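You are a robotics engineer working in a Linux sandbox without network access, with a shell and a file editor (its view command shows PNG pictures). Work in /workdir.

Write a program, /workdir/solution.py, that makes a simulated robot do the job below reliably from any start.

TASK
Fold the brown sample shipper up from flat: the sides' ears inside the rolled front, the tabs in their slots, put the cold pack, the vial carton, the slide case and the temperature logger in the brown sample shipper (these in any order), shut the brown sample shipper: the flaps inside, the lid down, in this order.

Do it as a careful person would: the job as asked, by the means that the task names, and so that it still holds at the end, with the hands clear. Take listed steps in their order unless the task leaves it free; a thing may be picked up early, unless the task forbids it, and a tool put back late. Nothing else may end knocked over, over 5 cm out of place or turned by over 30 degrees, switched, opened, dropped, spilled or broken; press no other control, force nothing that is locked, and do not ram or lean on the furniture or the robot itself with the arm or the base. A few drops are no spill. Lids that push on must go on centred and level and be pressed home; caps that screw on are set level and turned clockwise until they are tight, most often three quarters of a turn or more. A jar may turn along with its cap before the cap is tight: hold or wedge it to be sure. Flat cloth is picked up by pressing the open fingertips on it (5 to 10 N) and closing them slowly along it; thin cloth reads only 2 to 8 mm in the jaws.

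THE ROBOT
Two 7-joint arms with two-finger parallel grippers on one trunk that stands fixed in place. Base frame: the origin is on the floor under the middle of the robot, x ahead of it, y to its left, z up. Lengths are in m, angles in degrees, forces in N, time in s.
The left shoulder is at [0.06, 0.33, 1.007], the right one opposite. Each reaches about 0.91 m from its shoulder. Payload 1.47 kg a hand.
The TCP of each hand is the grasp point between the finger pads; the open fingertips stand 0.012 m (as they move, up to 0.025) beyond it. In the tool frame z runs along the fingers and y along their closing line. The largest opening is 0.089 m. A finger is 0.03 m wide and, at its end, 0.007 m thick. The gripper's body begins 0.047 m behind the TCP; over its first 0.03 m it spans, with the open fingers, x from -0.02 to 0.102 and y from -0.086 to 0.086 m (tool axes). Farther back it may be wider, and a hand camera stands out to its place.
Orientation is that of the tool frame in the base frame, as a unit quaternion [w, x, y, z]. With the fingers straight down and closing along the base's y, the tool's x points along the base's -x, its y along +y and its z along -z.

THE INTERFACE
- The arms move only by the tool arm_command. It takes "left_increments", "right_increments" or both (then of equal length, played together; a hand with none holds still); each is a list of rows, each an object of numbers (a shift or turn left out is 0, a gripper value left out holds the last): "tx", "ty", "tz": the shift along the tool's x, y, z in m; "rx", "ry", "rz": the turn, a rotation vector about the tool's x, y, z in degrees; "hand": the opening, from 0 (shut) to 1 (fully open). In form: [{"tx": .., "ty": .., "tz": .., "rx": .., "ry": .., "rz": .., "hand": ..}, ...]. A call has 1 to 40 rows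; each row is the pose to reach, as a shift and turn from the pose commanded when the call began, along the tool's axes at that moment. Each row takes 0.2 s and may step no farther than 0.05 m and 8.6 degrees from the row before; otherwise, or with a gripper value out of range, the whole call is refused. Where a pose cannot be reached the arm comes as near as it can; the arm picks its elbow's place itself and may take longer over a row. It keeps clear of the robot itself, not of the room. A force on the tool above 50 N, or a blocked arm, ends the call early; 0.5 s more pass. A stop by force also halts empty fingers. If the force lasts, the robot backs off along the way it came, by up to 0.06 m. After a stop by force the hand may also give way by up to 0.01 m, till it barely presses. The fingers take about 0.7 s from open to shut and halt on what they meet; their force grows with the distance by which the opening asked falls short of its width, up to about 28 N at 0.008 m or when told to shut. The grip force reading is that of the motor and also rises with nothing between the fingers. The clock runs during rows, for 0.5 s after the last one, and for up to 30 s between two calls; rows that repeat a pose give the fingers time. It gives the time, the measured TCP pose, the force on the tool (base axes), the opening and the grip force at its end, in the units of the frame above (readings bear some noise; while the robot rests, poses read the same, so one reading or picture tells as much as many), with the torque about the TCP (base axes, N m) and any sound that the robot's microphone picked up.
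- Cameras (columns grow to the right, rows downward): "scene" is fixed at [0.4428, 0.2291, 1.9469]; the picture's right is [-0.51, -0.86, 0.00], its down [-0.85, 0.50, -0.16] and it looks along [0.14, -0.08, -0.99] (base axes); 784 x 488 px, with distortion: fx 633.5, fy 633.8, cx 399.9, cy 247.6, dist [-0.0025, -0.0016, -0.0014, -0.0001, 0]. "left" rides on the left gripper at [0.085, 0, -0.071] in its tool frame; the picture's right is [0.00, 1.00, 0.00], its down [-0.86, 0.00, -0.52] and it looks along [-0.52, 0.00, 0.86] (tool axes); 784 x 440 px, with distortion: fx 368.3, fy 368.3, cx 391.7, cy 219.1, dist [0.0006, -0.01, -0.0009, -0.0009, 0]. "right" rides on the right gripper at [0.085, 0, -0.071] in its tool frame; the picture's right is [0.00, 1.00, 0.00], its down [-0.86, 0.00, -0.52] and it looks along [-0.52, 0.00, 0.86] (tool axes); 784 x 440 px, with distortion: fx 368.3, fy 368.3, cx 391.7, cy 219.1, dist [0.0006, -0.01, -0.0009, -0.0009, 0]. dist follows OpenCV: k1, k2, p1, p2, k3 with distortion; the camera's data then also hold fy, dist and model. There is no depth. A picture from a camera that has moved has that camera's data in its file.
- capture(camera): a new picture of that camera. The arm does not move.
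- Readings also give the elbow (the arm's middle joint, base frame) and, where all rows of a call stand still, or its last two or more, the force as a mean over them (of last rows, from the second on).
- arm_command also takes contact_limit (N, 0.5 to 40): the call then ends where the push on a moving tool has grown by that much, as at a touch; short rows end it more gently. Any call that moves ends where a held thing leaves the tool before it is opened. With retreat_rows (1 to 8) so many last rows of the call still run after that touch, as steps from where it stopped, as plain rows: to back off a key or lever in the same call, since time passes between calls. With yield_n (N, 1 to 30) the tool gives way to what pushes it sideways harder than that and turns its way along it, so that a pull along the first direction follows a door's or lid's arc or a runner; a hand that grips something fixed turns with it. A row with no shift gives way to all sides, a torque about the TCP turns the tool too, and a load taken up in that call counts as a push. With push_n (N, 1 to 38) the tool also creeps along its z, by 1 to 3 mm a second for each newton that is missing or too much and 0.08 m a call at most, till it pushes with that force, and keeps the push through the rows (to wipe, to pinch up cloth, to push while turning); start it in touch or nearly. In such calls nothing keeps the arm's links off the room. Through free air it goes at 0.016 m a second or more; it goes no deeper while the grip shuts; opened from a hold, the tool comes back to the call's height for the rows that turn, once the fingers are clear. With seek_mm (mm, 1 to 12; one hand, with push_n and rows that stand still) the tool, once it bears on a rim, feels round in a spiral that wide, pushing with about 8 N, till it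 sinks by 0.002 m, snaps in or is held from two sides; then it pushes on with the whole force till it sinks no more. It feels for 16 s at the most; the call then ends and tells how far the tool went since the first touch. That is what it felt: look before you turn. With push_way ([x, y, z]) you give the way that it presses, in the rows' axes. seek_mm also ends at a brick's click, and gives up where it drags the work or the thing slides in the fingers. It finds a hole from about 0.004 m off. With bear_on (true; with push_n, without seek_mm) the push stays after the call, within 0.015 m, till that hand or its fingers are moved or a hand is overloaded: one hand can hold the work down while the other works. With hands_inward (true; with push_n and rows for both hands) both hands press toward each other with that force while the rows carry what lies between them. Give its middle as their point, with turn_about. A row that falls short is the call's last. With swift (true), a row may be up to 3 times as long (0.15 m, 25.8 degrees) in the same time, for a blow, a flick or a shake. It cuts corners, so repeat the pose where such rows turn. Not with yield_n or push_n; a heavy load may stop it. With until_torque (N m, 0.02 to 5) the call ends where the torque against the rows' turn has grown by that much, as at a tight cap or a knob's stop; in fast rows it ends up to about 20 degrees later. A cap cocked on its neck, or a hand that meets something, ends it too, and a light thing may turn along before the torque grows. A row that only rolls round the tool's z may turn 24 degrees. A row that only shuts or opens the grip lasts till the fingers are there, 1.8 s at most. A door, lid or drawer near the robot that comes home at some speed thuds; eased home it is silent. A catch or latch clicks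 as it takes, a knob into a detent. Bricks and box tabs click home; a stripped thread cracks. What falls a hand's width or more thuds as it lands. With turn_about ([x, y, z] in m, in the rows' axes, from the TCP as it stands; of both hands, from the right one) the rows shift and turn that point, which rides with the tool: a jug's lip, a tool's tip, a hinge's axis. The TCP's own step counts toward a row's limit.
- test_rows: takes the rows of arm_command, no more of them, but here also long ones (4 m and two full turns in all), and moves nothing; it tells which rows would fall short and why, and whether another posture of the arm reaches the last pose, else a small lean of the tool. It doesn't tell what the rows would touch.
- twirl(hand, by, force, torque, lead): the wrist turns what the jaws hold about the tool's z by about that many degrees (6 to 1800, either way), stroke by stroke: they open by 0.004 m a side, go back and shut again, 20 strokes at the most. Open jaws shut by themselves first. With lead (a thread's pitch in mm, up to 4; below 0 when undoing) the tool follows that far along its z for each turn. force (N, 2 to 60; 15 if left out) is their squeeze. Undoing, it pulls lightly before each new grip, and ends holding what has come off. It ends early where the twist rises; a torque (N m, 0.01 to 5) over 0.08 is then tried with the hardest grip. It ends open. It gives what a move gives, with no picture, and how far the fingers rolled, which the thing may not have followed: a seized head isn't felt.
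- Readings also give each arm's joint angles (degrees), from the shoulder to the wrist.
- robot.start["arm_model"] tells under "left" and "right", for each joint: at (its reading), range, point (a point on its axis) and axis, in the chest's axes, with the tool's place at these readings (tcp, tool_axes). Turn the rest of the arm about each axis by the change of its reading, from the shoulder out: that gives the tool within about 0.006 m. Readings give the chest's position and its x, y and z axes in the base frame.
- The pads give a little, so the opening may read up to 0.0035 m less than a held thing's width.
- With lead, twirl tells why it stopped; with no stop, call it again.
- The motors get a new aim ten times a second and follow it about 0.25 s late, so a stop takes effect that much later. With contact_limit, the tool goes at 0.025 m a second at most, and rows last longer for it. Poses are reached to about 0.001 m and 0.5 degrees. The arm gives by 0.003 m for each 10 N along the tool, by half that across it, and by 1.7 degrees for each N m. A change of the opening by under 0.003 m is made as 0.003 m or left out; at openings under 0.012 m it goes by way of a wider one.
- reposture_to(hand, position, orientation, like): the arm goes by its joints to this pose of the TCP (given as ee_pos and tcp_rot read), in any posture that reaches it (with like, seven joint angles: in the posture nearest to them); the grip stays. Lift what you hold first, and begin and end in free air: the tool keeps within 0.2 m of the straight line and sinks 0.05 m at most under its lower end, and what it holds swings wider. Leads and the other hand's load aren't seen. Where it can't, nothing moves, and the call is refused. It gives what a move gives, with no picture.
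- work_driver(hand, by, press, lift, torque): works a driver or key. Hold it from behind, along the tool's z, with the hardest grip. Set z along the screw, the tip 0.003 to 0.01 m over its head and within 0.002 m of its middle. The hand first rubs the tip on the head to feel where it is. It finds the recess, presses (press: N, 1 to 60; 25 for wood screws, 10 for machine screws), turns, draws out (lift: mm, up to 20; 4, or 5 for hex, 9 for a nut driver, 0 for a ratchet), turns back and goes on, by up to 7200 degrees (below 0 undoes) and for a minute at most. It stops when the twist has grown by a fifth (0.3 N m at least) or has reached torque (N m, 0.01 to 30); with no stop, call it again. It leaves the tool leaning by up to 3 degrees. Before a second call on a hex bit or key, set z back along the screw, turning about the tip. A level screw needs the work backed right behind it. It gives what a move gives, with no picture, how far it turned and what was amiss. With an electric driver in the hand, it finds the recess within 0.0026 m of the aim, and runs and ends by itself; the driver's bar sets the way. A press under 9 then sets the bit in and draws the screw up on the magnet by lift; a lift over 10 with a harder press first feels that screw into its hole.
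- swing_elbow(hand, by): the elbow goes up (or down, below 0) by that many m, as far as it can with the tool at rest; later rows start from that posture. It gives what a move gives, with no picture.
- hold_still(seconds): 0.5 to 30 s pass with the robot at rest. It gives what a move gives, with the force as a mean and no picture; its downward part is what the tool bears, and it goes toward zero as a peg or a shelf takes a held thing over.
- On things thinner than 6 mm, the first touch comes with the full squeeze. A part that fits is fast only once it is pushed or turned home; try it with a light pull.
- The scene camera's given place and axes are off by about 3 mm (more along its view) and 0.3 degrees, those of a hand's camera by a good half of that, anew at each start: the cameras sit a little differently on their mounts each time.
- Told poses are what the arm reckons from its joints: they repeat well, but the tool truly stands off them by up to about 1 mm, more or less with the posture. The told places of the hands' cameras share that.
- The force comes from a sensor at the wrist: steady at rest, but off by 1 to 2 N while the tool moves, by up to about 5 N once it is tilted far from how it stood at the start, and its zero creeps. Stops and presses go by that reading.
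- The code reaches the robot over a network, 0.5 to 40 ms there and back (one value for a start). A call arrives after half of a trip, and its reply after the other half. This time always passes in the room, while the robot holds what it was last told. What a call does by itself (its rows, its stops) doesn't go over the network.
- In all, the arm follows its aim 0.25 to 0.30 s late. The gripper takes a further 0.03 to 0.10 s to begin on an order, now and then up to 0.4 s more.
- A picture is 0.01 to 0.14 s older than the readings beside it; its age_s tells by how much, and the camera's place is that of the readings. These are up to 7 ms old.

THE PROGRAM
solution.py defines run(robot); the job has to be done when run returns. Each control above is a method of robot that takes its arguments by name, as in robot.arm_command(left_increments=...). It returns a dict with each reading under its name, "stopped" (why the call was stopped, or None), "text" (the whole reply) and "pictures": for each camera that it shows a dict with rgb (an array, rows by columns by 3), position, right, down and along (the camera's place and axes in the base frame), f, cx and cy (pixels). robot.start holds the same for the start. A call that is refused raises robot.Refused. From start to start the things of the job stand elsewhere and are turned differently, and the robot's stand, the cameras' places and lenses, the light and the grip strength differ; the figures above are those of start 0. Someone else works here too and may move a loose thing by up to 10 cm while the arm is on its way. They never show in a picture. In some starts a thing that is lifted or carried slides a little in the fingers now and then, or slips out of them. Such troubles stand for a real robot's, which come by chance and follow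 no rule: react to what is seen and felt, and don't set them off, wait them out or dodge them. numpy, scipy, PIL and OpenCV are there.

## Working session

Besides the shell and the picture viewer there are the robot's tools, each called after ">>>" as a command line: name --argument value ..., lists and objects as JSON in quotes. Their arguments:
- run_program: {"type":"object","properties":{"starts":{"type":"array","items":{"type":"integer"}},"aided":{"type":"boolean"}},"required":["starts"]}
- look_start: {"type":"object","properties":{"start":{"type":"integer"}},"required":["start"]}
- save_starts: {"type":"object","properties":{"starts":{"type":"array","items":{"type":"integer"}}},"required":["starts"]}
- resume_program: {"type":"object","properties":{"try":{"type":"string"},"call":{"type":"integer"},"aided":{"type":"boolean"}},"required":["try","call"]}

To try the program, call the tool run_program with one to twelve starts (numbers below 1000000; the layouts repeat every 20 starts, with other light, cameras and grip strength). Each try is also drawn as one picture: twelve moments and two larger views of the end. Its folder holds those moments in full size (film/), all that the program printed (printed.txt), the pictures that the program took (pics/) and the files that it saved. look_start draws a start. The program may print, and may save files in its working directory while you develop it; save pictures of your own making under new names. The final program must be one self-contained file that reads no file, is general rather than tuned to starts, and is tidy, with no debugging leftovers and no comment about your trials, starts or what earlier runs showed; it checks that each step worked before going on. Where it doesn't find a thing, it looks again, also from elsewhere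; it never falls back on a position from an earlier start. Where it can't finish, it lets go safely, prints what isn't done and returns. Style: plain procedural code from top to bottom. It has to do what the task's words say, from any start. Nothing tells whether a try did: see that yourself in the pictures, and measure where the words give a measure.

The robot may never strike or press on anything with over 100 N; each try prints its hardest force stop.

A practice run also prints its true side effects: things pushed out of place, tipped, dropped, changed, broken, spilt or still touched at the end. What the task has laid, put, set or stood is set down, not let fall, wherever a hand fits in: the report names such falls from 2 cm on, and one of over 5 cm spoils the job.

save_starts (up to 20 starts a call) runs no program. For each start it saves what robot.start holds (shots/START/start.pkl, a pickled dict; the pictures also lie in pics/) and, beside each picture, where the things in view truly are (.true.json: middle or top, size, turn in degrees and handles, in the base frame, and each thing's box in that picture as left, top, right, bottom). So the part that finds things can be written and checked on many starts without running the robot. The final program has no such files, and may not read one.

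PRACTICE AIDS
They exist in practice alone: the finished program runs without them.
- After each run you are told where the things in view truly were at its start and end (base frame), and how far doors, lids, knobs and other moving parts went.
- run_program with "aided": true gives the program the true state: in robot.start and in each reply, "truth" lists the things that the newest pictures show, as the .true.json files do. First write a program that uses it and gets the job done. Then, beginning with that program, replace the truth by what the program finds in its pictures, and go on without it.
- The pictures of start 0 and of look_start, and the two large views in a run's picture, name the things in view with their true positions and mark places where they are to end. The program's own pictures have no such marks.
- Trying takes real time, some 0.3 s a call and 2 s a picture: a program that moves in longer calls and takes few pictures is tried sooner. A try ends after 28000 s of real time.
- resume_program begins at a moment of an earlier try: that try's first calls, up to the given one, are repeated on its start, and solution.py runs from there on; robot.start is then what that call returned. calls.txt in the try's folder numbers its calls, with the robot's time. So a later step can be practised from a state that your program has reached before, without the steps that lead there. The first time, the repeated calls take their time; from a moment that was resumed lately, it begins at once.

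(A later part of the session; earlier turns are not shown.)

>>> run_program --starts '[309,357,300,301,302,304,305,307,314,319]' --aided true

```text
start 309: the program ran to its end; ended at 797 s after 536 calls; force stops 0; side effects: none; picture: runs/067_start309/film.png
truly, at the start (base frame, m): brown sample shipper middle [0.517, 0.077, 0.851], turned -4.0 degrees; cold pack middle [0.42, -0.233, 0.858], turned -79.0 degrees; brown sample shipper inside top [0.517, 0.079, 0.853], turned -4.0 degrees; vial carton middle [0.508, -0.18, 0.861], turned -87.0 degrees; slide case middle [0.57, -0.205, 0.858], turned -102.0 degrees; temperature logger middle [0.661, -0.187, 0.858], turned -73.0 degrees; brown sample shipper left side middle [0.418, 0.084, 0.851], turned to 0.0 degrees (shut 90.0, open 0.0); brown sample shipper left back ear middle [0.426, 0.197, 0.851], turned to 0.0 degrees (shut 90.0, open 0.0); brown sample shipper left front ear middle [0.41, -0.033, 0.851], turned to -0.0 degrees (shut 90.0, open 0.0); brown sample shipper back wall middle [0.524, 0.191, 0.851], turned to -0.0 degrees (shut 90.0, open 0.0); brown sample shipper front wall middle [0.509, -0.037, 0.851], turned to -0.0 degrees (shut 90.0, open 0.0); brown sample shipper wall top middle [0.507, -0.063, 0.851], turned to 0.0 degrees (shut 90.0, open 0.0); brown sample shipper inner wall middle [0.505, -0.088, 0.851], turned to 0.0 degrees (shut 90.0, open 0.0); brown sample shipper left lid wing middle [0.443, 0.309, 0.851], turned to 0.0 degrees (shut 90.0, open 0.0); brown sample shipper right side middle [0.616, 0.07, 0.851], turned to 0.0 degrees (shut 90.0, open 0.0); brown sample shipper lid middle [0.532, 0.3, 0.851], turned to 0.0 degrees (shut 90.0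, open 0.0)
truly, at the end (base frame, m): brown sample shipper middle [0.509, -0.107, 0.851], turned -2.0 degrees; brown sample shipper inside top [0.509, -0.105, 0.853], turned -2.0 degrees; brown sample shipper left front ear middle [0.459, -0.194, 0.874], turned to 89.6 degrees (shut 90.0, open 0.0); brown sample shipper wall top middle [0.507, -0.196, 0.896], turned to 92.6 degrees (shut 90.0, open 0.0); brown sample shipper front wall middle [0.507, -0.199, 0.874], turned to 89.4 degrees (shut 90.0, open 0.0); brown sample shipper inner wall middle [0.507, -0.192, 0.874], turned to 86.5 degrees (shut 90.0, open 0.0); brown sample shipper lid flap middle [0.507, -0.185, 0.874], turned to 100.7 degrees (shut 90.0, open 0.0); brown sample shipper left side middle [0.433, -0.105, 0.874], turned to 89.4 degrees (shut 90.0, open 0.0); brown sample shipper left lid wing middle [0.437, -0.103, 0.876], turned to 87.5 degrees (shut 90.0, open 0.0); thumb nut middle [0.451, -0.553, 0.876], turned -90.0 degrees; brown sample shipper lid middle [0.51, -0.103, 0.894], turned to 91.1 degrees (shut 90.0, open 0.0); purple vial middle [0.451, -0.595, 0.876], turned -90.0 degrees; thumb nut middle [0.535, -0.553, 0.876], turned -90.0 degrees; thermometer middle [0.619, -0.553, 0.904], turned -90.0 degrees; brown sample shipper right lid wing middle [0.582, -0.107, 0.876], turned to 87.5 degrees (shut 90.0, open 0.0); brown sample shipper left back ear middle [0.461, -0.018, 0.874], turned to 91.8 degrees (shut 90.0, open 0.0)
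truly, parts that move: brown sample shipper left side turns from 90 (shut) to 0 (open) degrees: 0 at the start, 0 to 137.2 on the way, 89.4 at the end; brown sample shipper left back ear turns from 90 (shut) to 0 (open) degrees: 0 at the start, -5.8 to 162 on the way, 91.8 at the end; brown sample shipper left front ear turns from 90 (shut) to 0 (open) degrees: -0 at the start, -5.8 to 162.1 on the way, 89.6 at the end; brown sample shipper back wall turns from 90 (shut) to 0 (open) degrees: -0 at the start, -0.5 to 0.3 on the way, 0 at the end; brown sample shipper front wall turns from 90 (shut) to 0 (open) degrees: -0 at the start, -0.1 to 90.8 on the way, 89.4 at the end; brown sample shipper wall top turns from 90 (shut) to 0 (open) degrees: 0 at the start, 0 to 94.8 on the way, 92.6 at the end; brown sample shipper inner wall turns from 90 (shut) to 0 (open) degrees: 0 at the start, 0 to 139.3 on the way, 86.5 at the end; brown sample shipper left lid wing turns from 90 (shut) to 0 (open) degrees: 0 at the start, 0 to 106.4 on the way, 87.5 at the end
Trouble: stopped in row 10 (right hand): the held thing left the tool; the commanded pose is now the measured one.
The shipper is folded, loaded and shut.

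start 357: the program ran to its end; ended at 778 s after 512 calls; force stops 0; side effects: none; picture: runs/067_start357/film.png
truly, at the start (base frame, m): brown sample shipper middle [0.489, 0.071, 0.851], turned -25.0 degrees; cold pack middle [0.471, -0.214, 0.858], turned -90.0 degrees; brown sample shipper inside top [0.49, 0.073, 0.853], turned -25.0 degrees; vial carton middle [0.51, -0.134, 0.861], turned -91.0 degrees; slide case middle [0.559, -0.167, 0.858], turned -89.0 degrees; temperature logger middle [0.662, -0.128, 0.858], turned 178.0 degrees; brown sample shipper left side middle [0.399, 0.112, 0.851], turned to 0.0 degrees (shut 90.0, open 0.0); brown sample shipper inner wall middle [0.42, -0.079, 0.851], turned to 0.0 degrees (shut 90.0, open 0.0); brown sample shipper left front ear middle [0.351, 0.006, 0.851], turned to -0.0 degrees (shut 90.0, open 0.0); brown sample shipper wall top middle [0.431, -0.056, 0.851], turned to -0.0 degrees (shut 90.0, open 0.0); brown sample shipper front wall middle [0.442, -0.033, 0.851], turned to -0.0 degrees (shut 90.0, open 0.0); brown sample shipper left back ear middle [0.446, 0.216, 0.851], turned to 0.0 degrees (shut 90.0, open 0.0); brown sample shipper right front ear middle [0.531, -0.076, 0.852], turned to 0.0 degrees (shut 90.0, open 0.0); brown sample shipper back wall middle [0.537, 0.175, 0.851], turned to 0.0 degrees (shut 90.0, open 0.0); brown sample shipper right side middle [0.579, 0.03, 0.851], turned to 0.0 degrees (shut 90.0, open 0.0); brown sample shipper right back ear middle [0.626, 0.134, 0.851], turned to 0.0 degrees (shut 90.0, open 0.0)
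truly, at the end (base frame, m): brown sample shipper middle [0.486, -0.107, 0.851], turned -1.0 degrees; brown sample shipper inside top [0.486, -0.105, 0.853], turned -1.0 degrees; brown sample shipper left front ear middle [0.436, -0.194, 0.874], turned to 89.6 degrees (shut 90.0, open 0.0); brown sample shipper wall top middle [0.484, -0.195, 0.896], turned to 91.6 degrees (shut 90.0, open 0.0); brown sample shipper front wall middle [0.484, -0.198, 0.874], turned to 89.4 degrees (shut 90.0, open 0.0); thumb nut middle [0.451, -0.503, 0.876], turned -90.0 degrees; brown sample shipper inner wall middle [0.484, -0.191, 0.874], turned to 87.5 degrees (shut 90.0, open 0.0); brown sample shipper lid flap middle [0.484, -0.184, 0.873], turned to 100.4 degrees (shut 90.0, open 0.0); brown sample shipper left side middle [0.409, -0.105, 0.874], turned to 89.4 degrees (shut 90.0, open 0.0); brown sample shipper left lid wing middle [0.413, -0.103, 0.876], turned to 87.5 degrees (shut 90.0, open 0.0); purple vial middle [0.451, -0.545, 0.876], turned -90.0 degrees; brown sample shipper lid middle [0.486, -0.102, 0.893], turned to 91.5 degrees (shut 90.0, open 0.0); thumb nut middle [0.535, -0.503, 0.876], turned -90.0 degrees; red vial middle [0.493, -0.545, 0.876], turned -90.0 degrees; yellow vial middle [0.535, -0.545, 0.876], turned -90.0 degrees; thermometer middle [0.619, -0.503, 0.904], turned -90.0 degrees
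truly, parts that move: brown sample shipper left side turns from 90 (shut) to 0 (open) degrees: 0 at the start, 0 to 139.7 on the way, 89.4 at the end; brown sample shipper inner wall turns from 90 (shut) to 0 (open) degrees: 0 at the start, 0 to 140.5 on the way, 87.5 at the end; brown sample shipper left front ear turns from 90 (shut) to 0 (open) degrees: -0 at the start, -11.1 to 164.9 on the way, 89.6 at the end; brown sample shipper wall top turns from 90 (shut) to 0 (open) degrees: -0 at the start, -0 to 93.8 on the way, 91.6 at the end; brown sample shipper front wall turns from 90 (shut) to 0 (open) degrees: -0 at the start, -0.2 to 90.8 on the way, 89.4 at the end; brown sample shipper left back ear turns from 90 (shut) to 0 (open) degrees: 0 at the start, -11.1 to 162.4 on the way, 91.8 at the end; brown sample shipper right front ear turns from 90 (shut) to 0 (open) degrees: 0 at the start, -1.7 to 160.2 on the way, 89.6 at the end; brown sample shipper back wall turns from 90 (shut) to 0 (open) degrees: 0 at the start, -1.9 to 5.9 on the way, 5.9 at the end
The shipper is folded, loaded and shut.

start 300: the program ran to its end; ended at 847 s after 553 calls; force stops 0; side effects: none; picture: runs/067_start300/film.png
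truly, at the start (base frame, m): brown sample shipper middle [0.583, 0.273, 0.851], turned 0.0 degrees; cold pack middle [0.534, -0.124, 0.858], turned -85.0 degrees; brown sample shipper inside top [0.583, 0.274, 0.853], turned 0.0 degrees; vial carton middle [0.564, -0.013, 0.861], turned 33.0 degrees; slide case middle [0.628, -0.052, 0.858], turned -91.0 degrees; temperature logger middle [0.73, -0.019, 0.858], turned -74.0 degrees; brown sample shipper left side middle [0.483, 0.273, 0.851], turned to 0.0 degrees (shut 90.0, open 0.0); brown sample shipper left front ear middle [0.483, 0.156, 0.851], turned to -0.0 degrees (shut 90.0, open 0.0); brown sample shipper left back ear middle [0.484, 0.387, 0.851], turned to 0.0 degrees (shut 90.0, open 0.0); brown sample shipper front wall middle [0.582, 0.158, 0.851], turned to -0.0 degrees (shut 90.0, open 0.0); brown sample shipper wall top middle [0.582, 0.132, 0.851], turned to 0.0 degrees (shut 90.0, open 0.0); brown sample shipper inner wall middle [0.581, 0.107, 0.851], turned to 0.0 degrees (shut 90.0, open 0.0); brown sample shipper back wall middle [0.583, 0.387, 0.851], turned to -0.0 degrees (shut 90.0, open 0.0); brown sample shipper left lid wing middle [0.495, 0.499, 0.851], turned to 0.0 degrees (shut 90.0, open 0.0); brown sample shipper right side middle [0.682, 0.272, 0.851], turned to 0.0 degrees (shut 90.0, open 0.0); brown sample shipper right front ear middle [0.681, 0.155, 0.851], turned to -0.0 degrees (shut 90.0, open 0.0)
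truly, at the end (base frame, m): brown sample shipper middle [0.546, -0.165, 0.851], turned 1.0 degrees; brown sample shipper inside top [0.546, -0.164, 0.853], turned 1.0 degrees; thumb nut middle [0.501, -0.403, 0.876], turned -90.0 degrees; brown sample shipper left front ear middle [0.5, -0.255, 0.874], turned to 89.6 degrees (shut 90.0, open 0.0); purple vial middle [0.501, -0.445, 0.876], turned -90.0 degrees; brown sample shipper wall top middle [0.548, -0.254, 0.896], turned to 92.6 degrees (shut 90.0, open 0.0); brown sample shipper left side middle [0.47, -0.167, 0.874], turned to 89.4 degrees (shut 90.0, open 0.0); brown sample shipper left lid wing middle [0.474, -0.165, 0.876], turned to 87.5 degrees (shut 90.0, open 0.0); brown sample shipper front wall middle [0.548, -0.257, 0.874], turned to 89.4 degrees (shut 90.0, open 0.0); brown sample shipper inner wall middle [0.548, -0.25, 0.874], turned to 86.5 degrees (shut 90.0, open 0.0); brown sample shipper lid flap middle [0.548, -0.244, 0.874], turned to 99.8 degrees (shut 90.0, open 0.0); red vial middle [0.543, -0.445, 0.876], turned -90.0 degrees; brown sample shipper lid middle [0.546, -0.161, 0.894], turned to 91.1 degrees (shut 90.0, open 0.0); thumb nut middle [0.585, -0.403, 0.876], turned -90.0 degrees; blue vial middle [0.543, -0.487, 0.876], turned -90.0 degrees; yellow vial middle [0.585, -0.445, 0.876], turned -90.0 degrees
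truly, parts that move: brown sample shipper left side turns from 90 (shut) to 0 (open) degrees: 0 at the start, 0 to 138.8 on the way, 89.4 at the end; brown sample shipper left front ear turns from 90 (shut) to 0 (open) degrees: -0 at the start, -9.1 to 161.7 on the way, 89.6 at the end; brown sample shipper left back ear turns from 90 (shut) to 0 (open) degrees: 0 at the start, -9.1 to 163.7 on the way, 90.9 at the end; brown sample shipper front wall turns from 90 (shut) to 0 (open) degrees: -0 at the start, -0.2 to 90.7 on the way, 89.4 at the end; brown sample shipper wall top turns from 90 (shut) to 0 (open) degrees: 0 at the start, -0.1 to 94.7 on the way, 92.6 at the end; brown sample shipper inner wall turns from 90 (shut) to 0 (open) degrees: 0 at the start, 0 to 140.8 on the way, 86.5 at the end; brown sample shipper back wall turns from 90 (shut) to 0 (open) degrees: -0 at the start, -1.9 to 6.3 on the way, 6.2 at the end; brown sample shipper left lid wing turns from 90 (shut) to 0 (open) degrees: 0 at the start, 0 to 103.5 on the way, 87.5 at the end
The shipper is folded, loaded and shut.

start 301: the program ran to its end; ended at 828 s after 547 calls; force stops 0; side effects: none; picture: runs/067_start301/film.png
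truly, at the start (base frame, m): brown sample shipper middle [0.572, 0.222, 0.851], turned -2.0 degrees; cold pack middle [0.451, -0.02, 0.858], turned -87.0 degrees; brown sample shipper inside top [0.572, 0.224, 0.853], turned -2.0 degrees; vial carton middle [0.519, -0.029, 0.861], turned -106.0 degrees; slide case middle [0.637, -0.062, 0.858], turned -91.0 degrees; temperature logger middle [0.708, -0.047, 0.858], turned -100.0 degrees; brown sample shipper left side middle [0.473, 0.225, 0.851], turned to 0.0 degrees (shut 90.0, open 0.0); brown sample shipper left back ear middle [0.477, 0.338, 0.851], turned to 0.0 degrees (shut 90.0, open 0.0); brown sample shipper left front ear middle [0.47, 0.108, 0.851], turned to -0.0 degrees (shut 90.0, open 0.0); brown sample shipper back wall middle [0.576, 0.336, 0.851], turned to -0.0 degrees (shut 90.0, open 0.0); brown sample shipper inner wall middle [0.568, 0.056, 0.851], turned to 0.0 degrees (shut 90.0, open 0.0); brown sample shipper front wall middle [0.569, 0.108, 0.851], turned to -0.0 degrees (shut 90.0, open 0.0); brown sample shipper left lid wing middle [0.489, 0.45, 0.851], turned to 0.0 degrees (shut 90.0, open 0.0); brown sample shipper wall top middle [0.569, 0.082, 0.851], turned to 0.0 degrees (shut 90.0, open 0.0); brown sample shipper lid middle [0.578, 0.445, 0.851], turned to 0.0 degrees (shut 90.0, open 0.0); brown sample shipper right side middle [0.672, 0.219, 0.851], turned to 0.0 degrees (shut 90.0, open 0.0)
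truly, at the end (base frame, m): brown sample shipper middle [0.535, -0.169, 0.851], turned -1.0 degrees; brown sample shipper inside top [0.535, -0.167, 0.853], turned -1.0 degrees; brown sample shipper left front ear middle [0.486, -0.256, 0.874], turned to 89.6 degrees (shut 90.0, open 0.0); thumb nut middle [0.501, -0.403, 0.876], turned -90.0 degrees; brown sample shipper wall top middle [0.534, -0.257, 0.896], turned to 91.6 degrees (shut 90.0, open 0.0); purple vial middle [0.501, -0.445, 0.876], turned -90.0 degrees; brown sample shipper left side middle [0.458, -0.167, 0.874], turned to 89.4 degrees (shut 90.0, open 0.0); brown sample shipper left lid wing middle [0.462, -0.165, 0.876], turned to 87.5 degrees (shut 90.0, open 0.0); brown sample shipper front wall middle [0.534, -0.26, 0.874], turned to 89.4 degrees (shut 90.0, open 0.0); brown sample shipper inner wall middle [0.534, -0.253, 0.874], turned to 87.5 degrees (shut 90.0, open 0.0); brown sample shipper lid flap middle [0.534, -0.246, 0.873], turned to 100.8 degrees (shut 90.0, open 0.0); red vial middle [0.543, -0.445, 0.876], turned -90.0 degrees; brown sample shipper lid middle [0.535, -0.164, 0.893], turned to 91.4 degrees (shut 90.0, open 0.0); thumb nut middle [0.585, -0.403, 0.876], turned -90.0 degrees; blue vial middle [0.543, -0.487, 0.876], turned -90.0 degrees; yellow vial middle [0.585, -0.445, 0.876], turned -90.0 degrees
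truly, parts that move: brown sample shipper left side turns from 90 (shut) to 0 (open) degrees: 0 at the start, 0 to 139.3 on the way, 89.4 at the end; brown sample shipper left back ear turns from 90 (shut) to 0 (open) degrees: 0 at the start, -10.2 to 163.8 on the way, 93 at the end; brown sample shipper left front ear turns from 90 (shut) to 0 (open) degrees: -0 at the start, -10.2 to 163 on the way, 89.6 at the end; brown sample shipper back wall turns from 90 (shut) to 0 (open) degrees: -0 at the start, -2 to 6 on the way, 5.9 at the end; brown sample shipper inner wall turns from 90 (shut) to 0 (open) degrees: 0 at the start, 0 to 140.5 on the way, 87.5 at the end; brown sample shipper front wall turns from 90 (shut) to 0 (open) degrees: -0 at the start, -0.1 to 90.8 on the way, 89.4 at the end; brown sample shipper left lid wing turns from 90 (shut) to 0 (open) degrees: 0 at the start, 0 to 105.8 on the way, 87.5 at the end; brown sample shipper wall top turns from 90 (shut) to 0 (open) degrees: 0 at the start, -0.5 to 94 on the way, 91.6 at the end
The shipper is folded, loaded and shut.

start 302: the program ran to its end; ended at 771 s after 519 calls; force stops 0; side effects: none; picture: runs/067_start302/film.png
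truly, at the start (base frame, m): brown sample shipper middle [0.428, 0.086, 0.851], turned 9.0 degrees; cold pack middle [0.379, -0.2, 0.858], turned -6.0 degrees; brown sample shipper inside top [0.428, 0.088, 0.853], turned 9.0 degrees; vial carton middle [0.47, -0.187, 0.861], turned -91.0 degrees; slide case middle [0.527, -0.188, 0.858], turned -97.0 degrees; temperature logger middle [0.585, -0.1, 0.858], turned -78.0 degrees; brown sample shipper left front ear middle [0.348, -0.044, 0.851], turned to -0.0 degrees (shut 90.0, open 0.0); brown sample shipper left back ear middle [0.314, 0.184, 0.851], turned to 0.0 degrees (shut 90.0, open 0.0); brown sample shipper back wall middle [0.411, 0.199, 0.851], turned to -0.0 degrees (shut 90.0, open 0.0); brown sample shipper left side middle [0.33, 0.071, 0.851], turned to 0.0 degrees (shut 90.0, open 0.0); brown sample shipper inner wall middle [0.453, -0.078, 0.851], turned to 0.0 degrees (shut 90.0, open 0.0); brown sample shipper wall top middle [0.449, -0.053, 0.851], turned to 0.0 degrees (shut 90.0, open 0.0); brown sample shipper front wall middle [0.445, -0.027, 0.851], turned to -0.0 degrees (shut 90.0, open 0.0); brown sample shipper right back ear middle [0.509, 0.213, 0.851], turned to 0.0 degrees (shut 90.0, open 0.0); brown sample shipper left lid wing middle [0.306, 0.297, 0.851], turned to 0.0 degrees (shut 90.0, open 0.0); brown sample shipper right side middle [0.526, 0.101, 0.851], turned to 0.0 degrees (shut 90.0, open 0.0)
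truly, at the end (base frame, m): brown sample shipper middle [0.421, -0.103, 0.851], turned -1.0 degrees; brown sample shipper inside top [0.421, -0.101, 0.853], turned -1.0 degrees; brown sample shipper wall top middle [0.419, -0.192, 0.896], turned to 91.9 degrees (shut 90.0, open 0.0); brown sample shipper left front ear middle [0.371, -0.191, 0.874], turned to 89.6 degrees (shut 90.0, open 0.0); brown sample shipper front wall middle [0.419, -0.195, 0.874], turned to 89.4 degrees (shut 90.0, open 0.0); brown sample shipper inner wall middle [0.42, -0.188, 0.874], turned to 87.2 degrees (shut 90.0, open 0.0); brown sample shipper lid flap middle [0.42, -0.181, 0.873], turned to 100.3 degrees (shut 90.0, open 0.0); brown sample shipper left lid wing middle [0.348, -0.1, 0.876], turned to 87.5 degrees (shut 90.0, open 0.0); brown sample shipper left side middle [0.344, -0.102, 0.874], turned to 89.3 degrees (shut 90.0, open 0.0); brown sample shipper lid middle [0.421, -0.099, 0.894], turned to 91.2 degrees (shut 90.0, open 0.0); thumb nut middle [0.401, -0.553, 0.876], turned -90.0 degrees; thumb nut middle [0.485, -0.553, 0.876], turned -90.0 degrees; purple vial middle [0.401, -0.595, 0.876], turned -90.0 degrees; brown sample shipper right lid wing middle [0.494, -0.102, 0.876], turned to 87.5 degrees (shut 90.0, open 0.0); brown sample shipper right side middle [0.498, -0.104, 0.874], turned to 89.3 degrees (shut 90.0, open 0.0); thermometer middle [0.569, -0.553, 0.904], turned -90.0 degrees
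truly, parts that move: brown sample shipper left front ear turns from 90 (shut) to 0 (open) degrees: -0 at the start, -5.2 to 162.7 on the way, 89.6 at the end; brown sample shipper left back ear turns from 90 (shut) to 0 (open) degrees: 0 at the start, -5.2 to 162.8 on the way, 91.6 at the end; brown sample shipper back wall turns from 90 (shut) to 0 (open) degrees: -0 at the start, -2 to 6.1 on the way, 6 at the end; brown sample shipper left side turns from 90 (shut) to 0 (open) degrees: 0 at the start, 0 to 137 on the way, 89.3 at the end; brown sample shipper inner wall turns from 90 (shut) to 0 (open) degrees: 0 at the start, 0 to 140.7 on the way, 87.2 at the end; brown sample shipper wall top turns from 90 (shut) to 0 (open) degrees: 0 at the start, 0 to 93.9 on the way, 91.9 at the end; brown sample shipper front wall turns from 90 (shut) to 0 (open) degrees: -0 at the start, -0.1 to 90.8 on the way, 89.4 at the end; brown sample shipper right back ear turns from 90 (shut) to 0 (open) degrees: 0 at the start, -5.7 to 160.4 on the way, 90.5 at the end
The shipper is folded, loaded and shut.

start 304: the program ran to its end; ended at 875 s after 580 calls; force stops 1, the hardest at 50 N; side effects: none; picture: runs/067_start304/film.png
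truly, at the start (base frame, m): brown sample shipper middle [0.608, 0.073, 0.851], turned 18.0 degrees; cold pack middle [0.524, -0.224, 0.858], turned 112.0 degrees; brown sample shipper inside top [0.608, 0.075, 0.853], turned 18.0 degrees; vial carton middle [0.6, -0.172, 0.861], turned -99.0 degrees; slide case middle [0.67, -0.244, 0.858], turned -84.0 degrees; temperature logger middle [0.742, -0.19, 0.858], turned -78.0 degrees; brown sample shipper left back ear middle [0.479, 0.15, 0.851], turned to 0.0 degrees (shut 90.0, open 0.0); brown sample shipper left side middle [0.514, 0.042, 0.851], turned to 0.0 degrees (shut 90.0, open 0.0); brown sample shipper left lid wing middle [0.453, 0.26, 0.851], turned to 0.0 degrees (shut 90.0, open 0.0); brown sample shipper back wall middle [0.573, 0.182, 0.851], turned to -0.0 degrees (shut 90.0, open 0.0); brown sample shipper left front ear middle [0.55, -0.069, 0.851], turned to -0.0 degrees (shut 90.0, open 0.0); brown sample shipper lid middle [0.539, 0.285, 0.851], turned to 0.0 degrees (shut 90.0, open 0.0); brown sample shipper front wall middle [0.644, -0.036, 0.851], turned to -0.0 degrees (shut 90.0, open 0.0); brown sample shipper wall top middle [0.652, -0.06, 0.851], turned to 0.0 degrees (shut 90.0, open 0.0); thumb nut middle [0.551, -0.553, 0.876], turned -90.0 degrees; brown sample shipper right back ear middle [0.667, 0.212, 0.851], turned to 0.0 degrees (shut 90.0, open 0.0)
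truly, at the end (base frame, m): brown sample shipper middle [0.563, -0.166, 0.851], turned -1.0 degrees; brown sample shipper inside top [0.563, -0.164, 0.853], turned -1.0 degrees; brown sample shipper left front ear middle [0.512, -0.253, 0.874], turned to 89.6 degrees (shut 90.0, open 0.0); brown sample shipper wall top middle [0.561, -0.255, 0.896], turned to 92.2 degrees (shut 90.0, open 0.0); brown sample shipper left side middle [0.486, -0.164, 0.874], turned to 89.4 degrees (shut 90.0, open 0.0); brown sample shipper left lid wing middle [0.49, -0.163, 0.877], turned to 87.5 degrees (shut 90.0, open 0.0); brown sample shipper front wall middle [0.561, -0.258, 0.874], turned to 89.4 degrees (shut 90.0, open 0.0); brown sample shipper inner wall middle [0.561, -0.251, 0.874], turned to 86.9 degrees (shut 90.0, open 0.0); brown sample shipper lid flap middle [0.561, -0.245, 0.875], turned to 98.2 degrees (shut 90.0, open 0.0); brown sample shipper lid middle [0.563, -0.162, 0.895], turned to 90.6 degrees (shut 90.0, open 0.0); thumb nut middle [0.551, -0.553, 0.876], turned -90.0 degrees; brown sample shipper right lid wing middle [0.635, -0.166, 0.877], turned to 87.5 degrees (shut 90.0, open 0.0); purple vial middle [0.551, -0.595, 0.876], turned -90.0 degrees; brown sample shipper back wall middle [0.565, -0.075, 0.874], turned to 90.6 degrees (shut 90.0, open 0.0); brown sample shipper right side middle [0.639, -0.168, 0.874], turned to 89.4 degrees (shut 90.0, open 0.0)
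truly, parts that move: brown sample shipper left back ear turns from 90 (shut) to 0 (open) degrees: 0 at the start, -4.3 to 159.9 on the way, 90.1 at the end; brown sample shipper left side turns from 90 (shut) to 0 (open) degrees: 0 at the start, 0 to 136.5 on the way, 89.4 at the end; brown sample shipper left lid wing turns from 90 (shut) to 0 (open) degrees: 0 at the start, 0 to 105.4 on the way, 87.5 at the end; brown sample shipper back wall turns from 90 (shut) to 0 (open) degrees: -0 at the start, -1.9 to 90.6 on the way, 90.6 at the end; brown sample shipper left front ear turns from 90 (shut) to 0 (open) degrees: -0 at the start, -4.3 to 163.1 on the way, 89.6 at the end; brown sample shipper lid turns from 90 (shut) to 0 (open) degrees: 0 at the start, -0.9 to 90.6 on the way, 90.6 at the end; brown sample shipper front wall turns from 90 (shut) to 0 (open) degrees: -0 at the start, -0.1 to 90.8 on the way, 89.4 at the end; brown sample shipper wall top turns from 90 (shut) to 0 (open) degrees: 0 at the start, 0 to 94.5 on the way, 92.2 at the end
Trouble: stopped in row 3 (right hand): the force on the tool passed its limit at 50 N (the readings are from after the stop); the commanded pose is now the measured one.
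The shipper is folded, loaded and shut.

start 305: the program ran to its end; ended at 806 s after 535 calls; force stops 0; side effects: none; picture: runs/067_start305/film.png
truly, at the start (base frame, m): brown sample shipper middle [0.552, 0.096, 0.851], turned -19.0 degrees; cold pack middle [0.476, -0.185, 0.858], turned -97.0 degrees; brown sample shipper inside top [0.553, 0.097, 0.853], turned -19.0 degrees; vial carton middle [0.631, -0.115, 0.861], turned -78.0 degrees; slide case middle [0.609, -0.21, 0.858], turned -90.0 degrees; temperature logger middle [0.715, -0.231, 0.858], turned -121.0 degrees; brown sample shipper left side middle [0.458, 0.128, 0.851], turned to 0.0 degrees (shut 90.0, open 0.0); brown sample shipper left front ear middle [0.421, 0.017, 0.851], turned to -0.0 degrees (shut 90.0, open 0.0); brown sample shipper left back ear middle [0.495, 0.235, 0.851], turned to 0.0 degrees (shut 90.0, open 0.0); brown sample shipper front wall middle [0.515, -0.012, 0.851], turned to -0.0 degrees (shut 90.0, open 0.0); brown sample shipper inner wall middle [0.498, -0.061, 0.851], turned to 0.0 degrees (shut 90.0, open 0.0); brown sample shipper back wall middle [0.589, 0.204, 0.851], turned to -0.0 degrees (shut 90.0, open 0.0); brown sample shipper wall top middle [0.507, -0.037, 0.851], turned to 0.0 degrees (shut 90.0, open 0.0); brown sample shipper left lid wing middle [0.54, 0.339, 0.851], turned to 0.0 degrees (shut 90.0, open 0.0); brown sample shipper right side middle [0.646, 0.064, 0.851], turned to 0.0 degrees (shut 90.0, open 0.0); brown sample shipper right front ear middle [0.608, -0.047, 0.851], turned to -0.0 degrees (shut 90.0, open 0.0)
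truly, at the end (base frame, m): brown sample shipper middle [0.543, -0.165, 0.851], turned -1.0 degrees; brown sample shipper inside top [0.543, -0.164, 0.853], turned -1.0 degrees; brown sample shipper left front ear middle [0.494, -0.253, 0.874], turned to 89.6 degrees (shut 90.0, open 0.0); brown sample shipper wall top middle [0.543, -0.254, 0.896], turned to 92.2 degrees (shut 90.0, open 0.0); brown sample shipper left side middle [0.467, -0.165, 0.874], turned to 89.4 degrees (shut 90.0, open 0.0); brown sample shipper left lid wing middle [0.471, -0.163, 0.877], turned to 87.5 degrees (shut 90.0, open 0.0); brown sample shipper front wall middle [0.543, -0.257, 0.874], turned to 89.4 degrees (shut 90.0, open 0.0); brown sample shipper inner wall middle [0.543, -0.25, 0.874], turned to 86.9 degrees (shut 90.0, open 0.0); brown sample shipper lid flap middle [0.543, -0.243, 0.875], turned to 100.7 degrees (shut 90.0, open 0.0); brown sample shipper lid middle [0.543, -0.161, 0.894], turned to 90.8 degrees (shut 90.0, open 0.0); thumb nut middle [0.501, -0.553, 0.876], turned -90.0 degrees; purple vial middle [0.501, -0.595, 0.876], turned -90.0 degrees; brown sample shipper right lid wing middle [0.616, -0.164, 0.877], turned to 87.5 degrees (shut 90.0, open 0.0); brown sample shipper right side middle [0.62, -0.166, 0.874], turned to 89.4 degrees (shut 90.0, open 0.0); brown sample shipper back wall middle [0.544, -0.074, 0.874], turned to 90.6 degrees (shut 90.0, open 0.0); thumb nut middle [0.585, -0.553, 0.876], turned -90.0 degrees
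truly, parts that move: brown sample shipper left side turns from 90 (shut) to 0 (open) degrees: 0 at the start, 0 to 139.5 on the way, 89.4 at the end; brown sample shipper left front ear turns from 90 (shut) to 0 (open) degrees: -0 at the start, -10.6 to 161.7 on the way, 89.6 at the end; brown sample shipper left back ear turns from 90 (shut) to 0 (open) degrees: 0 at the start, -10.5 to 160.3 on the way, 90.9 at the end; brown sample shipper front wall turns from 90 (shut) to 0 (open) degrees: -0 at the start, -0.1 to 90.8 on the way, 89.4 at the end; brown sample shipper inner wall turns from 90 (shut) to 0 (open) degrees: 0 at the start, 0 to 137.3 on the way, 86.9 at the end; brown sample shipper back wall turns from 90 (shut) to 0 (open) degrees: -0 at the start, -1.9 to 90.6 on the way, 90.6 at the end; brown sample shipper wall top turns from 90 (shut) to 0 (open) degrees: 0 at the start, 0 to 94.3 on the way, 92.2 at the end; brown sample shipper left lid wing turns from 90 (shut) to 0 (open) degrees: 0 at the start, 0 to 101.7 on the way, 87.5 at the end
The shipper is folded, loaded and shut.

start 307: the program ran to its end; ended at 943 s after 624 calls; force stops 0; side effects: none; picture: runs/067_start307/film.png
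truly, at the start (base frame, m): brown sample shipper middle [0.453, 0.109, 0.851], turned 25.0 degrees; cold pack middle [0.374, -0.124, 0.858], turned -165.0 degrees; brown sample shipper inside top [0.452, 0.111, 0.853], turned 25.0 degrees; vial carton middle [0.457, -0.158, 0.861], turned -82.0 degrees; slide case middle [0.521, -0.19, 0.858], turned -106.0 degrees; temperature logger middle [0.634, -0.134, 0.858], turned 51.0 degrees; brown sample shipper left side middle [0.362, 0.068, 0.851], turned to 0.0 degrees (shut 90.0, open 0.0); brown sample shipper left back ear middle [0.315, 0.171, 0.851], turned to 0.0 degrees (shut 90.0, open 0.0); brown sample shipper back wall middle [0.405, 0.213, 0.851], turned to -0.0 degrees (shut 90.0, open 0.0); brown sample shipper left front ear middle [0.411, -0.038, 0.851], turned to -0.0 degrees (shut 90.0, open 0.0); brown sample shipper front wall middle [0.5, 0.005, 0.851], turned to -0.0 degrees (shut 90.0, open 0.0); brown sample shipper right side middle [0.543, 0.15, 0.851], turned to 0.0 degrees (shut 90.0, open 0.0); brown sample shipper right back ear middle [0.495, 0.254, 0.851], turned to 0.0 degrees (shut 90.0, open 0.0); brown sample shipper wall top middle [0.511, -0.018, 0.851], turned to 0.0 degrees (shut 90.0, open 0.0); brown sample shipper left lid wing middle [0.277, 0.277, 0.851], turned to 0.0 degrees (shut 90.0, open 0.0); brown sample shipper lid middle [0.359, 0.312, 0.851], turned to -0.0 degrees (shut 90.0, open 0.0)
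truly, at the end (base frame, m): brown sample shipper middle [0.443, -0.106, 0.851], turned -2.0 degrees; brown sample shipper inside top [0.443, -0.104, 0.853], turned -2.0 degrees; brown sample shipper wall top middle [0.439, -0.194, 0.896], turned to 92.6 degrees (shut 90.0, open 0.0); brown sample shipper left front ear middle [0.391, -0.192, 0.874], turned to 89.6 degrees (shut 90.0, open 0.0); brown sample shipper front wall middle [0.439, -0.198, 0.874], turned to 89.4 degrees (shut 90.0, open 0.0); brown sample shipper inner wall middle [0.439, -0.19, 0.874], turned to 86.5 degrees (shut 90.0, open 0.0); thumb nut middle [0.401, -0.503, 0.876], turned -90.0 degrees; brown sample shipper lid flap middle [0.439, -0.183, 0.873], turned to 100.7 degrees (shut 90.0, open 0.0); purple vial middle [0.401, -0.545, 0.876], turned -90.0 degrees; thumb nut middle [0.485, -0.503, 0.876], turned -90.0 degrees; brown sample shipper left side middle [0.366, -0.103, 0.874], turned to 89.4 degrees (shut 90.0, open 0.0); brown sample shipper left lid wing middle [0.37, -0.101, 0.876], turned to 87.6 degrees (shut 90.0, open 0.0); brown sample shipper lid middle [0.443, -0.101, 0.894], turned to 91.4 degrees (shut 90.0, open 0.0); red vial middle [0.443, -0.545, 0.876], turned -90.0 degrees; thermometer middle [0.569, -0.503, 0.904], turned -90.0 degrees; pipette plunger middle [0.69, -0.4, 1.096], slid to -0.0 (shut 0.0, open 0.014)
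truly, parts that move: brown sample shipper left side turns from 90 (shut) to 0 (open) degrees: 0 at the start, 0 to 136.1 on the way, 89.4 at the end; brown sample shipper left back ear turns from 90 (shut) to 0 (open) degrees: 0 at the start, -3.4 to 161.7 on the way, 90.2 at the end; brown sample shipper back wall turns from 90 (shut) to 0 (open) degrees: -0 at the start, -1.9 to 6.2 on the way, 6.2 at the end; brown sample shipper left front ear turns from 90 (shut) to 0 (open) degrees: -0 at the start, -3.4 to 163.2 on the way, 89.6 at the end; brown sample shipper front wall turns from 90 (shut) to 0 (open) degrees: -0 at the start, -0.1 to 114.8 on the way, 89.4 at the end; brown sample shipper right side turns from 90 (shut) to 0 (open) degrees: 0 at the start, 0 to 136.6 on the way, 89.4 at the end; brown sample shipper right back ear turns from 90 (shut) to 0 (open) degrees: 0 at the start, -4.5 to 160.6 on the way, 90.1 at the end; brown sample shipper wall top turns from 90 (shut) to 0 (open) degrees: 0 at the start, 0 to 94.7 on the way, 92.6 at the end
Trouble: the inner wall has not rolled over.
Trouble: the inner wall jams.
Trouble: the cold pack is not in the fingers.
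The shipper is folded, loaded and shut.

start 314: the program ran to its end; ended at 782 s after 520 calls; force stops 0; side effects: none; picture: runs/067_start314/film.png
truly, at the start (base frame, m): brown sample shipper middle [0.479, 0.132, 0.851], turned -20.0 degrees; cold pack middle [0.372, -0.181, 0.858], turned -85.0 degrees; brown sample shipper inside top [0.48, 0.133, 0.853], turned -20.0 degrees; vial carton middle [0.455, -0.128, 0.861], turned 87.0 degrees; slide case middle [0.517, -0.183, 0.858], turned -76.0 degrees; temperature logger middle [0.601, -0.174, 0.858], turned -118.0 degrees; brown sample shipper left front ear middle [0.346, 0.057, 0.851], turned to -0.0 degrees (shut 90.0, open 0.0); brown sample shipper left side middle [0.386, 0.166, 0.851], turned to 0.0 degrees (shut 90.0, open 0.0); brown sample shipper inner wall middle [0.421, -0.024, 0.851], turned to 0.0 degrees (shut 90.0, open 0.0); brown sample shipper front wall middle [0.439, 0.025, 0.851], turned to -0.0 degrees (shut 90.0, open 0.0); brown sample shipper wall top middle [0.43, 0.0, 0.851], turned to 0.0 degrees (shut 90.0, open 0.0); brown sample shipper left back ear middle [0.426, 0.273, 0.851], turned to 0.0 degrees (shut 90.0, open 0.0); brown sample shipper right front ear middle [0.531, -0.012, 0.851], turned to -0.0 degrees (shut 90.0, open 0.0); brown sample shipper back wall middle [0.519, 0.239, 0.851], turned to -0.0 degrees (shut 90.0, open 0.0); brown sample shipper right side middle [0.572, 0.097, 0.851], turned to 0.0 degrees (shut 90.0, open 0.0); used pipette tip middle [0.617, 0.043, 0.853], turned -160.0 degrees
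truly, at the end (base frame, m): brown sample shipper middle [0.476, -0.106, 0.851], turned -1.0 degrees; brown sample shipper inside top [0.476, -0.105, 0.853], turned -1.0 degrees; brown sample shipper left front ear middle [0.426, -0.194, 0.874], turned to 89.6 degrees (shut 90.0, open 0.0); brown sample shipper wall top middle [0.475, -0.195, 0.896], turned to 91.5 degrees (shut 90.0, open 0.0); thumb nut middle [0.401, -0.503, 0.876], turned -90.0 degrees; brown sample shipper front wall middle [0.475, -0.198, 0.874], turned to 89.4 degrees (shut 90.0, open 0.0); brown sample shipper inner wall middle [0.475, -0.191, 0.874], turned to 87.6 degrees (shut 90.0, open 0.0); brown sample shipper lid flap middle [0.475, -0.185, 0.874], turned to 99.6 degrees (shut 90.0, open 0.0); purple vial middle [0.401, -0.545, 0.876], turned -90.0 degrees; thumb nut middle [0.485, -0.503, 0.876], turned -90.0 degrees; brown sample shipper left side middle [0.4, -0.105, 0.874], turned to 89.3 degrees (shut 90.0, open 0.0); brown sample shipper left lid wing middle [0.404, -0.103, 0.877], turned to 87.5 degrees (shut 90.0, open 0.0); red vial middle [0.443, -0.545, 0.876], turned -90.0 degrees; thermometer middle [0.569, -0.503, 0.904], turned -90.0 degrees; brown sample shipper lid middle [0.476, -0.102, 0.894], turned to 91.0 degrees (shut 90.0, open 0.0); yellow vial middle [0.485, -0.545, 0.876], turned -90.0 degrees
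truly, parts that move: brown sample shipper left front ear turns from 90 (shut) to 0 (open) degrees: -0 at the start, -11.1 to 162.6 on the way, 89.6 at the end; brown sample shipper left side turns from 90 (shut) to 0 (open) degrees: 0 at the start, 0 to 139.7 on the way, 89.3 at the end; brown sample shipper inner wall turns from 90 (shut) to 0 (open) degrees: 0 at the start, 0 to 140.4 on the way, 87.6 at the end; brown sample shipper front wall turns from 90 (shut) to 0 (open) degrees: -0 at the start, -0.1 to 90.8 on the way, 89.4 at the end; brown sample shipper wall top turns from 90 (shut) to 0 (open) degrees: 0 at the start, -0.3 to 93.8 on the way, 91.5 at the end; brown sample shipper left back ear turns from 90 (shut) to 0 (open) degrees: 0 at the start, -11.1 to 162.2 on the way, 92.3 at the end; brown sample shipper right front ear turns from 90 (shut) to 0 (open) degrees: -0 at the start, -1.6 to 161.1 on the way, 89.6 at the end; brown sample shipper back wall turns from 90 (shut) to 0 (open) degrees: -0 at the start, -1.9 to 0.3 on the way, -1.9 at the end
The shipper is folded, loaded and shut.

start 319: the program ran to its end; ended at 793 s after 526 calls; force stops 0; side effects: none; picture: runs/067_start319/film.png
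truly, at the start (base frame, m): brown sample shipper middle [0.465, 0.198, 0.851], turned 0.0 degrees; cold pack middle [0.414, -0.04, 0.858], turned -74.0 degrees; brown sample shipper inside top [0.465, 0.2, 0.853], turned 0.0 degrees; vial carton middle [0.506, -0.083, 0.861], turned -88.0 degrees; slide case middle [0.571, -0.143, 0.858], turned -96.0 degrees; temperature logger middle [0.645, -0.132, 0.858], turned -81.0 degrees; brown sample shipper left side middle [0.366, 0.198, 0.851], turned to -0.0 degrees (shut 90.0, open 0.0); brown sample shipper left front ear middle [0.366, 0.081, 0.851], turned to -0.0 degrees (shut 90.0, open 0.0); brown sample shipper front wall middle [0.465, 0.084, 0.851], turned to -0.0 degrees (shut 90.0, open 0.0); brown sample shipper wall top middle [0.465, 0.058, 0.851], turned to 0.0 degrees (shut 90.0, open 0.0); brown sample shipper inner wall middle [0.465, 0.033, 0.851], turned to 0.0 degrees (shut 90.0, open 0.0); brown sample shipper left back ear middle [0.366, 0.312, 0.851], turned to 0.0 degrees (shut 90.0, open 0.0); brown sample shipper back wall middle [0.465, 0.313, 0.851], turned to -0.0 degrees (shut 90.0, open 0.0); brown sample shipper right side middle [0.564, 0.198, 0.851], turned to 0.0 degrees (shut 90.0, open 0.0); brown sample shipper right front ear middle [0.564, 0.082, 0.851], turned to -0.0 degrees (shut 90.0, open 0.0); brown sample shipper right back ear middle [0.564, 0.312, 0.851], turned to 0.0 degrees (shut 90.0, open 0.0)
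truly, at the end (base frame, m): brown sample shipper middle [0.449, -0.107, 0.851], turned -1.0 degrees; brown sample shipper inside top [0.449, -0.105, 0.853], turned -1.0 degrees; brown sample shipper wall top middle [0.448, -0.196, 0.896], turned to 92.8 degrees (shut 90.0, open 0.0); brown sample shipper left front ear middle [0.399, -0.195, 0.874], turned to 89.6 degrees (shut 90.0, open 0.0); thumb nut middle [0.451, -0.453, 0.876], turned -90.0 degrees; brown sample shipper front wall middle [0.448, -0.199, 0.874], turned to 89.4 degrees (shut 90.0, open 0.0); brown sample shipper inner wall middle [0.448, -0.192, 0.874], turned to 86.3 degrees (shut 90.0, open 0.0); brown sample shipper lid flap middle [0.448, -0.185, 0.874], turned to 100.2 degrees (shut 90.0, open 0.0); purple vial middle [0.451, -0.495, 0.876], turned -90.0 degrees; brown sample shipper left lid wing middle [0.376, -0.104, 0.877], turned to 87.5 degrees (shut 90.0, open 0.0); brown sample shipper left side middle [0.372, -0.106, 0.874], turned to 89.5 degrees (shut 90.0, open 0.0); red vial middle [0.493, -0.495, 0.876], turned -90.0 degrees; thumb nut middle [0.535, -0.453, 0.876], turned -90.0 degrees; brown sample shipper lid middle [0.449, -0.103, 0.894], turned to 90.9 degrees (shut 90.0, open 0.0); yellow vial middle [0.535, -0.495, 0.876], turned -90.0 degrees; blue vial middle [0.493, -0.537, 0.876], turned -90.0 degrees
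truly, parts that move: brown sample shipper left side turns from 90 (shut) to 0 (open) degrees: -0 at the start, -0.1 to 139.4 on the way, 89.5 at the end; brown sample shipper left front ear turns from 90 (shut) to 0 (open) degrees: -0 at the start, -10.5 to 163.5 on the way, 89.6 at the end; brown sample shipper front wall turns from 90 (shut) to 0 (open) degrees: -0 at the start, -0.2 to 90.8 on the way, 89.4 at the end; brown sample shipper wall top turns from 90 (shut) to 0 (open) degrees: 0 at the start, 0 to 94.9 on the way, 92.8 at the end; brown sample shipper inner wall turns from 90 (shut) to 0 (open) degrees: 0 at the start, 0 to 137.6 on the way, 86.3 at the end; brown sample shipper left back ear turns from 90 (shut) to 0 (open) degrees: 0 at the start, -10.4 to 162.8 on the way, 92.5 at the end; brown sample shipper back wall turns from 90 (shut) to 0 (open) degrees: -0 at the start, -1.9 to 90.6 on the way, 90.6 at the end; brown sample shipper right side turns from 90 (shut) to 0 (open) degrees: 0 at the start, 0 to 137.3 on the way, 89.4 at the end
The shipper is folded, loaded and shut.
```

```bash
cd /workdir && grep -m1 -A62 "===== 5" runs/067_start307/log.txt | sed 's/000000*[0-9]//g; s/999999*[0-9]//g' | cut -c1-170; grep -m1 -B14 "===== 4" runs/067_start307/log.txt | cut -c1-130
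```

```text
===== 5 roll the front and seat its tabs 321.3 call 228
330.6 sq 50 89.5 L(0 -0 4) R(0 0 0) LS=67 RS=67
336.1 sq 47 79.5 L(0 0 4) R(1 0 0) LS=74 RS=74
341.7 sq 44 74.0 L(0 0 4) R(1 0 0) LS=78 RS=77
343.1 sq 41 67.5 L(0 -0 4) R(0 0 0) LS=82 RS=82
343.8 sq 38 62.5 L(0 -0 4) R(0 0 0) LS=86 RS=86
345.2 sq 31 68.0 L(0 -0 4) R(1 0 0) LS=89 RS=88
351.5 roll 35 6 70 40.0 0.0 L(0 0 4) R(0 1 0) 
352.8 roll 50 6 72 40.0 0.0 L(0 -0 4) R(-0 0 1) FW=67
354.0 roll 65 8 74 40.0 0.0 L(0 -0 4) R(1 -0 2) FW=80
355.1 roll 78 10 76 40.0 0.0 L(0 0 4) R(1 -1 2) FW=91 WT=4
356.9 roll 88 12 78 38.6 1.4 L(0 0 4) R(-1 -2 6) LBe=96 RBe=95 WT=8 IW=39 | (1 5) 0.7 
357.9 roll 90 13 79 32.8 0.7 L(0 0 4) R(1 -2 4) RS=90 | (0 5) 0.7 
358.8 roll 90 15 80 42.0 0.7 L(0 -0 4) R(-1 -1 6) LBe=99 RBe=98 IW=44 | (0 7) 0.7 
360.4 roll 90 30 82 41.3 2.1 L(0 -0 4) R(0 1 8) WT=11 IW=54 | (0 7) 0.7 
361.4 roll 90 42 86 38.0 1.0 L(0 -0 4) R(-1 -2 6) WT=7 IW=42 | (0 7) 0.7 
363.0 roll 90 52 92 32.8 2.1 L(0 -0 4) R(0 1 8) WT=10 IW=55 | (0 7) 0.7 
364.1 roll 90 60 98 34.5 16.7 L(0 -1 4) R(-3 0 15) WT=14 IW=61 | (0 7) 0.7 
366.2 g 33.5 14.3 L(0 -0 4) R(-1 -2 12) FW=82 IW=84 | (0 7) 0.7 
TROUBLE the inner wall has not rolled over [('left_ee_pos', [0.4199, 0.1907, 0.9016]), ('left_joint angles', [-18.0, -14.1, 38.1, 140.1, 11.2, 51.5, 125.7]), ('right_ee_p
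366.2 end L(0 -0 4) R(-1 -2 12) LS=90 RS=90 LFe=93 RFe=92 LBe=99 RBe=98 FW=82 WT=13 IW=84 BW=0 LID=0? LW=0? RW=0? FL=0? | (0 7) 0.7 
   unwound right [39.9, -43.5, -22.8, 122.5, -15.5, 98.5, -144.4] None
   look [451.8 118.9  23.7] err [-0.2 -0.1 -0.3] n 95 [139, 153, 4] stray [0, 0, 0] call 260
395.1 sq 50 88.7 L(0 -0 0) R(0 -0 0) LS=78 RS=79 LBe=92 RBe=92 FW=63? WT=3? IW=40?
396.8 sq 47 82.0 L(1 -0 1) R(0 -0 0) 
398.4 sq 44 75.2 L(1 -0 3) R(-0 -0 1) LS=82 RS=82
399.7 sq 41 67.5 L(1 1 4) R(0 -0 0) LS=86 RS=88
401.0 sq 38 61.5 L(0 0 4) R(-0 -0 0) LS=90 RS=91
402.4 sq 31 67.5 L(0 0 9) R(0 -0 0) LS=92
408.5 roll 35 6 70 39.5 0.0 L(0 0 8) R(-0 0 1) 
409.7 roll 50 6 72 39.5 0.0 L(0 0 8) R(0 0 1) 
410.9 roll 65 8 74 39.5 0.0 L(0 0 8) R(-0 -0 1) FW=78
412.2 roll 78 10 76 39.5 0.0 L(0 0 8) R(1 -1 2) FW=91
413.4 roll 88 12 78 40.5 0.1 L(1 0 7) R(-0 -1 4) WT=9 IW=55
414.3 roll 90 13 79 32.0 0.1 L(0 1 7) R(-0 -1 4) IW=63
415.3 roll 90 15 80 40.8 0.8 L(0 0 7) R(0 -1 5) IW=66
416.8 roll 90 30 82 40.8 4.2 L(1 0 7) R(-2 -2 10) WT=12 IW=81
418.4 roll 90 42 86 36.7 5.9 L(1 0 7) R(-4 -3 12) IW=108
419.9 roll 90 52 92 32.5 6.9 L(1 0 7) R(-4 -2 14) IW=134
420.9 roll 90 60 98 30.7 18.1 L(1 -0 6) R(-5 -1 21) LFe=91 IW=140
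TROUBLE the inner wall jams [('left_ee_pos', [0.4176, 0.1978, 0.9048]), ('left_joint angles', [-18.4, -15.8, 37.6, 141.0, 12.2, 51.8, 124.4]), ('right_ee_pos', [0.4947, 0
420.9 end L(1 -0 6) R(-5 -1 21) LS=92 RS=92 LFe=91 RFe=91 LBe=93 RBe=93 FW=91 WT=11 IW=140 BW=0 LID=0? LW=0? RW=0? FL=0?
   unwound right [40.0, -43.7, -22.7, 122.5, -15.8, 98.5, -144.3] None
   look [452.2 119.6  24. ] err [0.2 0.6 0. ] n 96 [140, 151, 4] stray [0, 0, 0] call 290
448.3 sq 50 88.5 L(0 -0 1) R(0 -0 1) LS=78 RS=79 LBe=91 RBe=91 FW=63? WT=3? IW=74
449.3 sq 47 81.5 L(0 0 3) R(0 -0 0) 
454.9 sq 44 74.0 L(0 0 3) R(0 -0 1) LS=83 RS=84
455.6 sq 41 67.3 L(0 1 5) R(1 -0 1) LS=87 RS=88
457.0 sq 38 62.5 L(0 1 5) R(0 0 1) LS=90 RS=92
458.3 sq 31 66.5 L(0 0 9) R(0 -0 0) LS=92
464.4 roll 35 6 70 39.5 0.0 L(0 0 7) R(-0 0 2) 
465.6 roll 50 6 72 39.5 0.0 L(0 -0 7) R(0 0 1) 
466.8 roll 65 8 74 39.5 0.1 L(1 -0 7) R(-0 0 2) FW=69
468.0 roll 78 10 76 39.5 0.0 L(0 0 7) R(1 -0 2) FW=82
469.1 roll 88 12 78 39.5 0.2 L(1 -0 7) R(-0 -0 2) FW=91 IW=77
470.1 roll 90 13 79 30.7 0.1 L(0 0 7) R(1 -0 2) FW=89 IW=86
471.1 roll 90 15 80 39.5 0.5 L(0 0 7) R(-0 -0 2) IW=89
472.9 roll 90 30 82 38.0 0.2 L(1 0 7) R(1 -1 3) FW=91 WT=6 IW=102
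473.9 roll 90 42 86 34.5 0.2 L(1 -0 7) R(1 -1 3) WT=8 IW=115
474.8 roll 90 52 92 26.7 1.3 L(1 0 7) R(-0 -1 4) IW=130
476.4 roll 90 60 98 23.2 2.2 L(1 0 7) R(-1 -2 6) WT=10 IW=140
478.5 g 17.5 20.9 L(1 0 7) R(1 -1 8) WT=29 IW=134
lean 10 0 0
276.6 max [-20.4  26.6] L(2 -1 25) R(-1 -8 5) LFe=106 RFe=105 FW=95 WT=2 IW=30
279.7 rest L(2 -1 24) R(0 -0 -0) LFe=93 RFe=92 FW=49
287.5 push 51.3 -2.0 52.2 -0.1 -0.5 L(-1 6 28) R(-1 -4 6) FW=67 IW=33
288.7 push 46.3 -1.5 46.8 -0.2 -0.5 L(-1 9 28) R(0 -3 4) FW=74 IW=31
289.7 push 41.3 -1.5 41.9 -0.3 -0.5 L(-1 10 28) R(-0 -4 4) FW=79 | (1 -3) -0.0 
290.8 push 36.3 -1.3 37.8 -0.1 -0.5 L(-1 9 28) R(-1 -4 4) FW=86 | (1 -3) -0.0 
293.6 free L(1 3 25) R(0 -1 1) FW=49 | (1 -3) -0.0 
296.5 preload 3 L(1 3 25) R(0 -2 2) FW=70 | (1 -3) -0.0 
297.3 preload 4.5 L(1 3 25) R(-0 -1 1)  | (1 -3) -0.0 
298.1 preload 6 L(1 3 25) R(0 -2 1) FW=73 | (1 -3) -0.0 
299.5 45 [0.179, -0.2459, 1.2671] L(1 3 25) R(1 -2 -0) FW=88 | (1 -3) -0.0 
302.1 max [19.2 41.1] L(1 5 26) R(-1 -14 0) LS=63 RS=63 LFe=152 RFe=152 FW=109
306.7 rest L(1 5 25) R(0 -0 -0) LFe=93 RFe=92 FW=63
   look [454.6 111.2  23.3] err [-0.4  0.2  0.3] n 98 [141, 159, 6] stray [0, 0, 0] call 225
===== 4 bring the front within reach 321.3 call 225
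```

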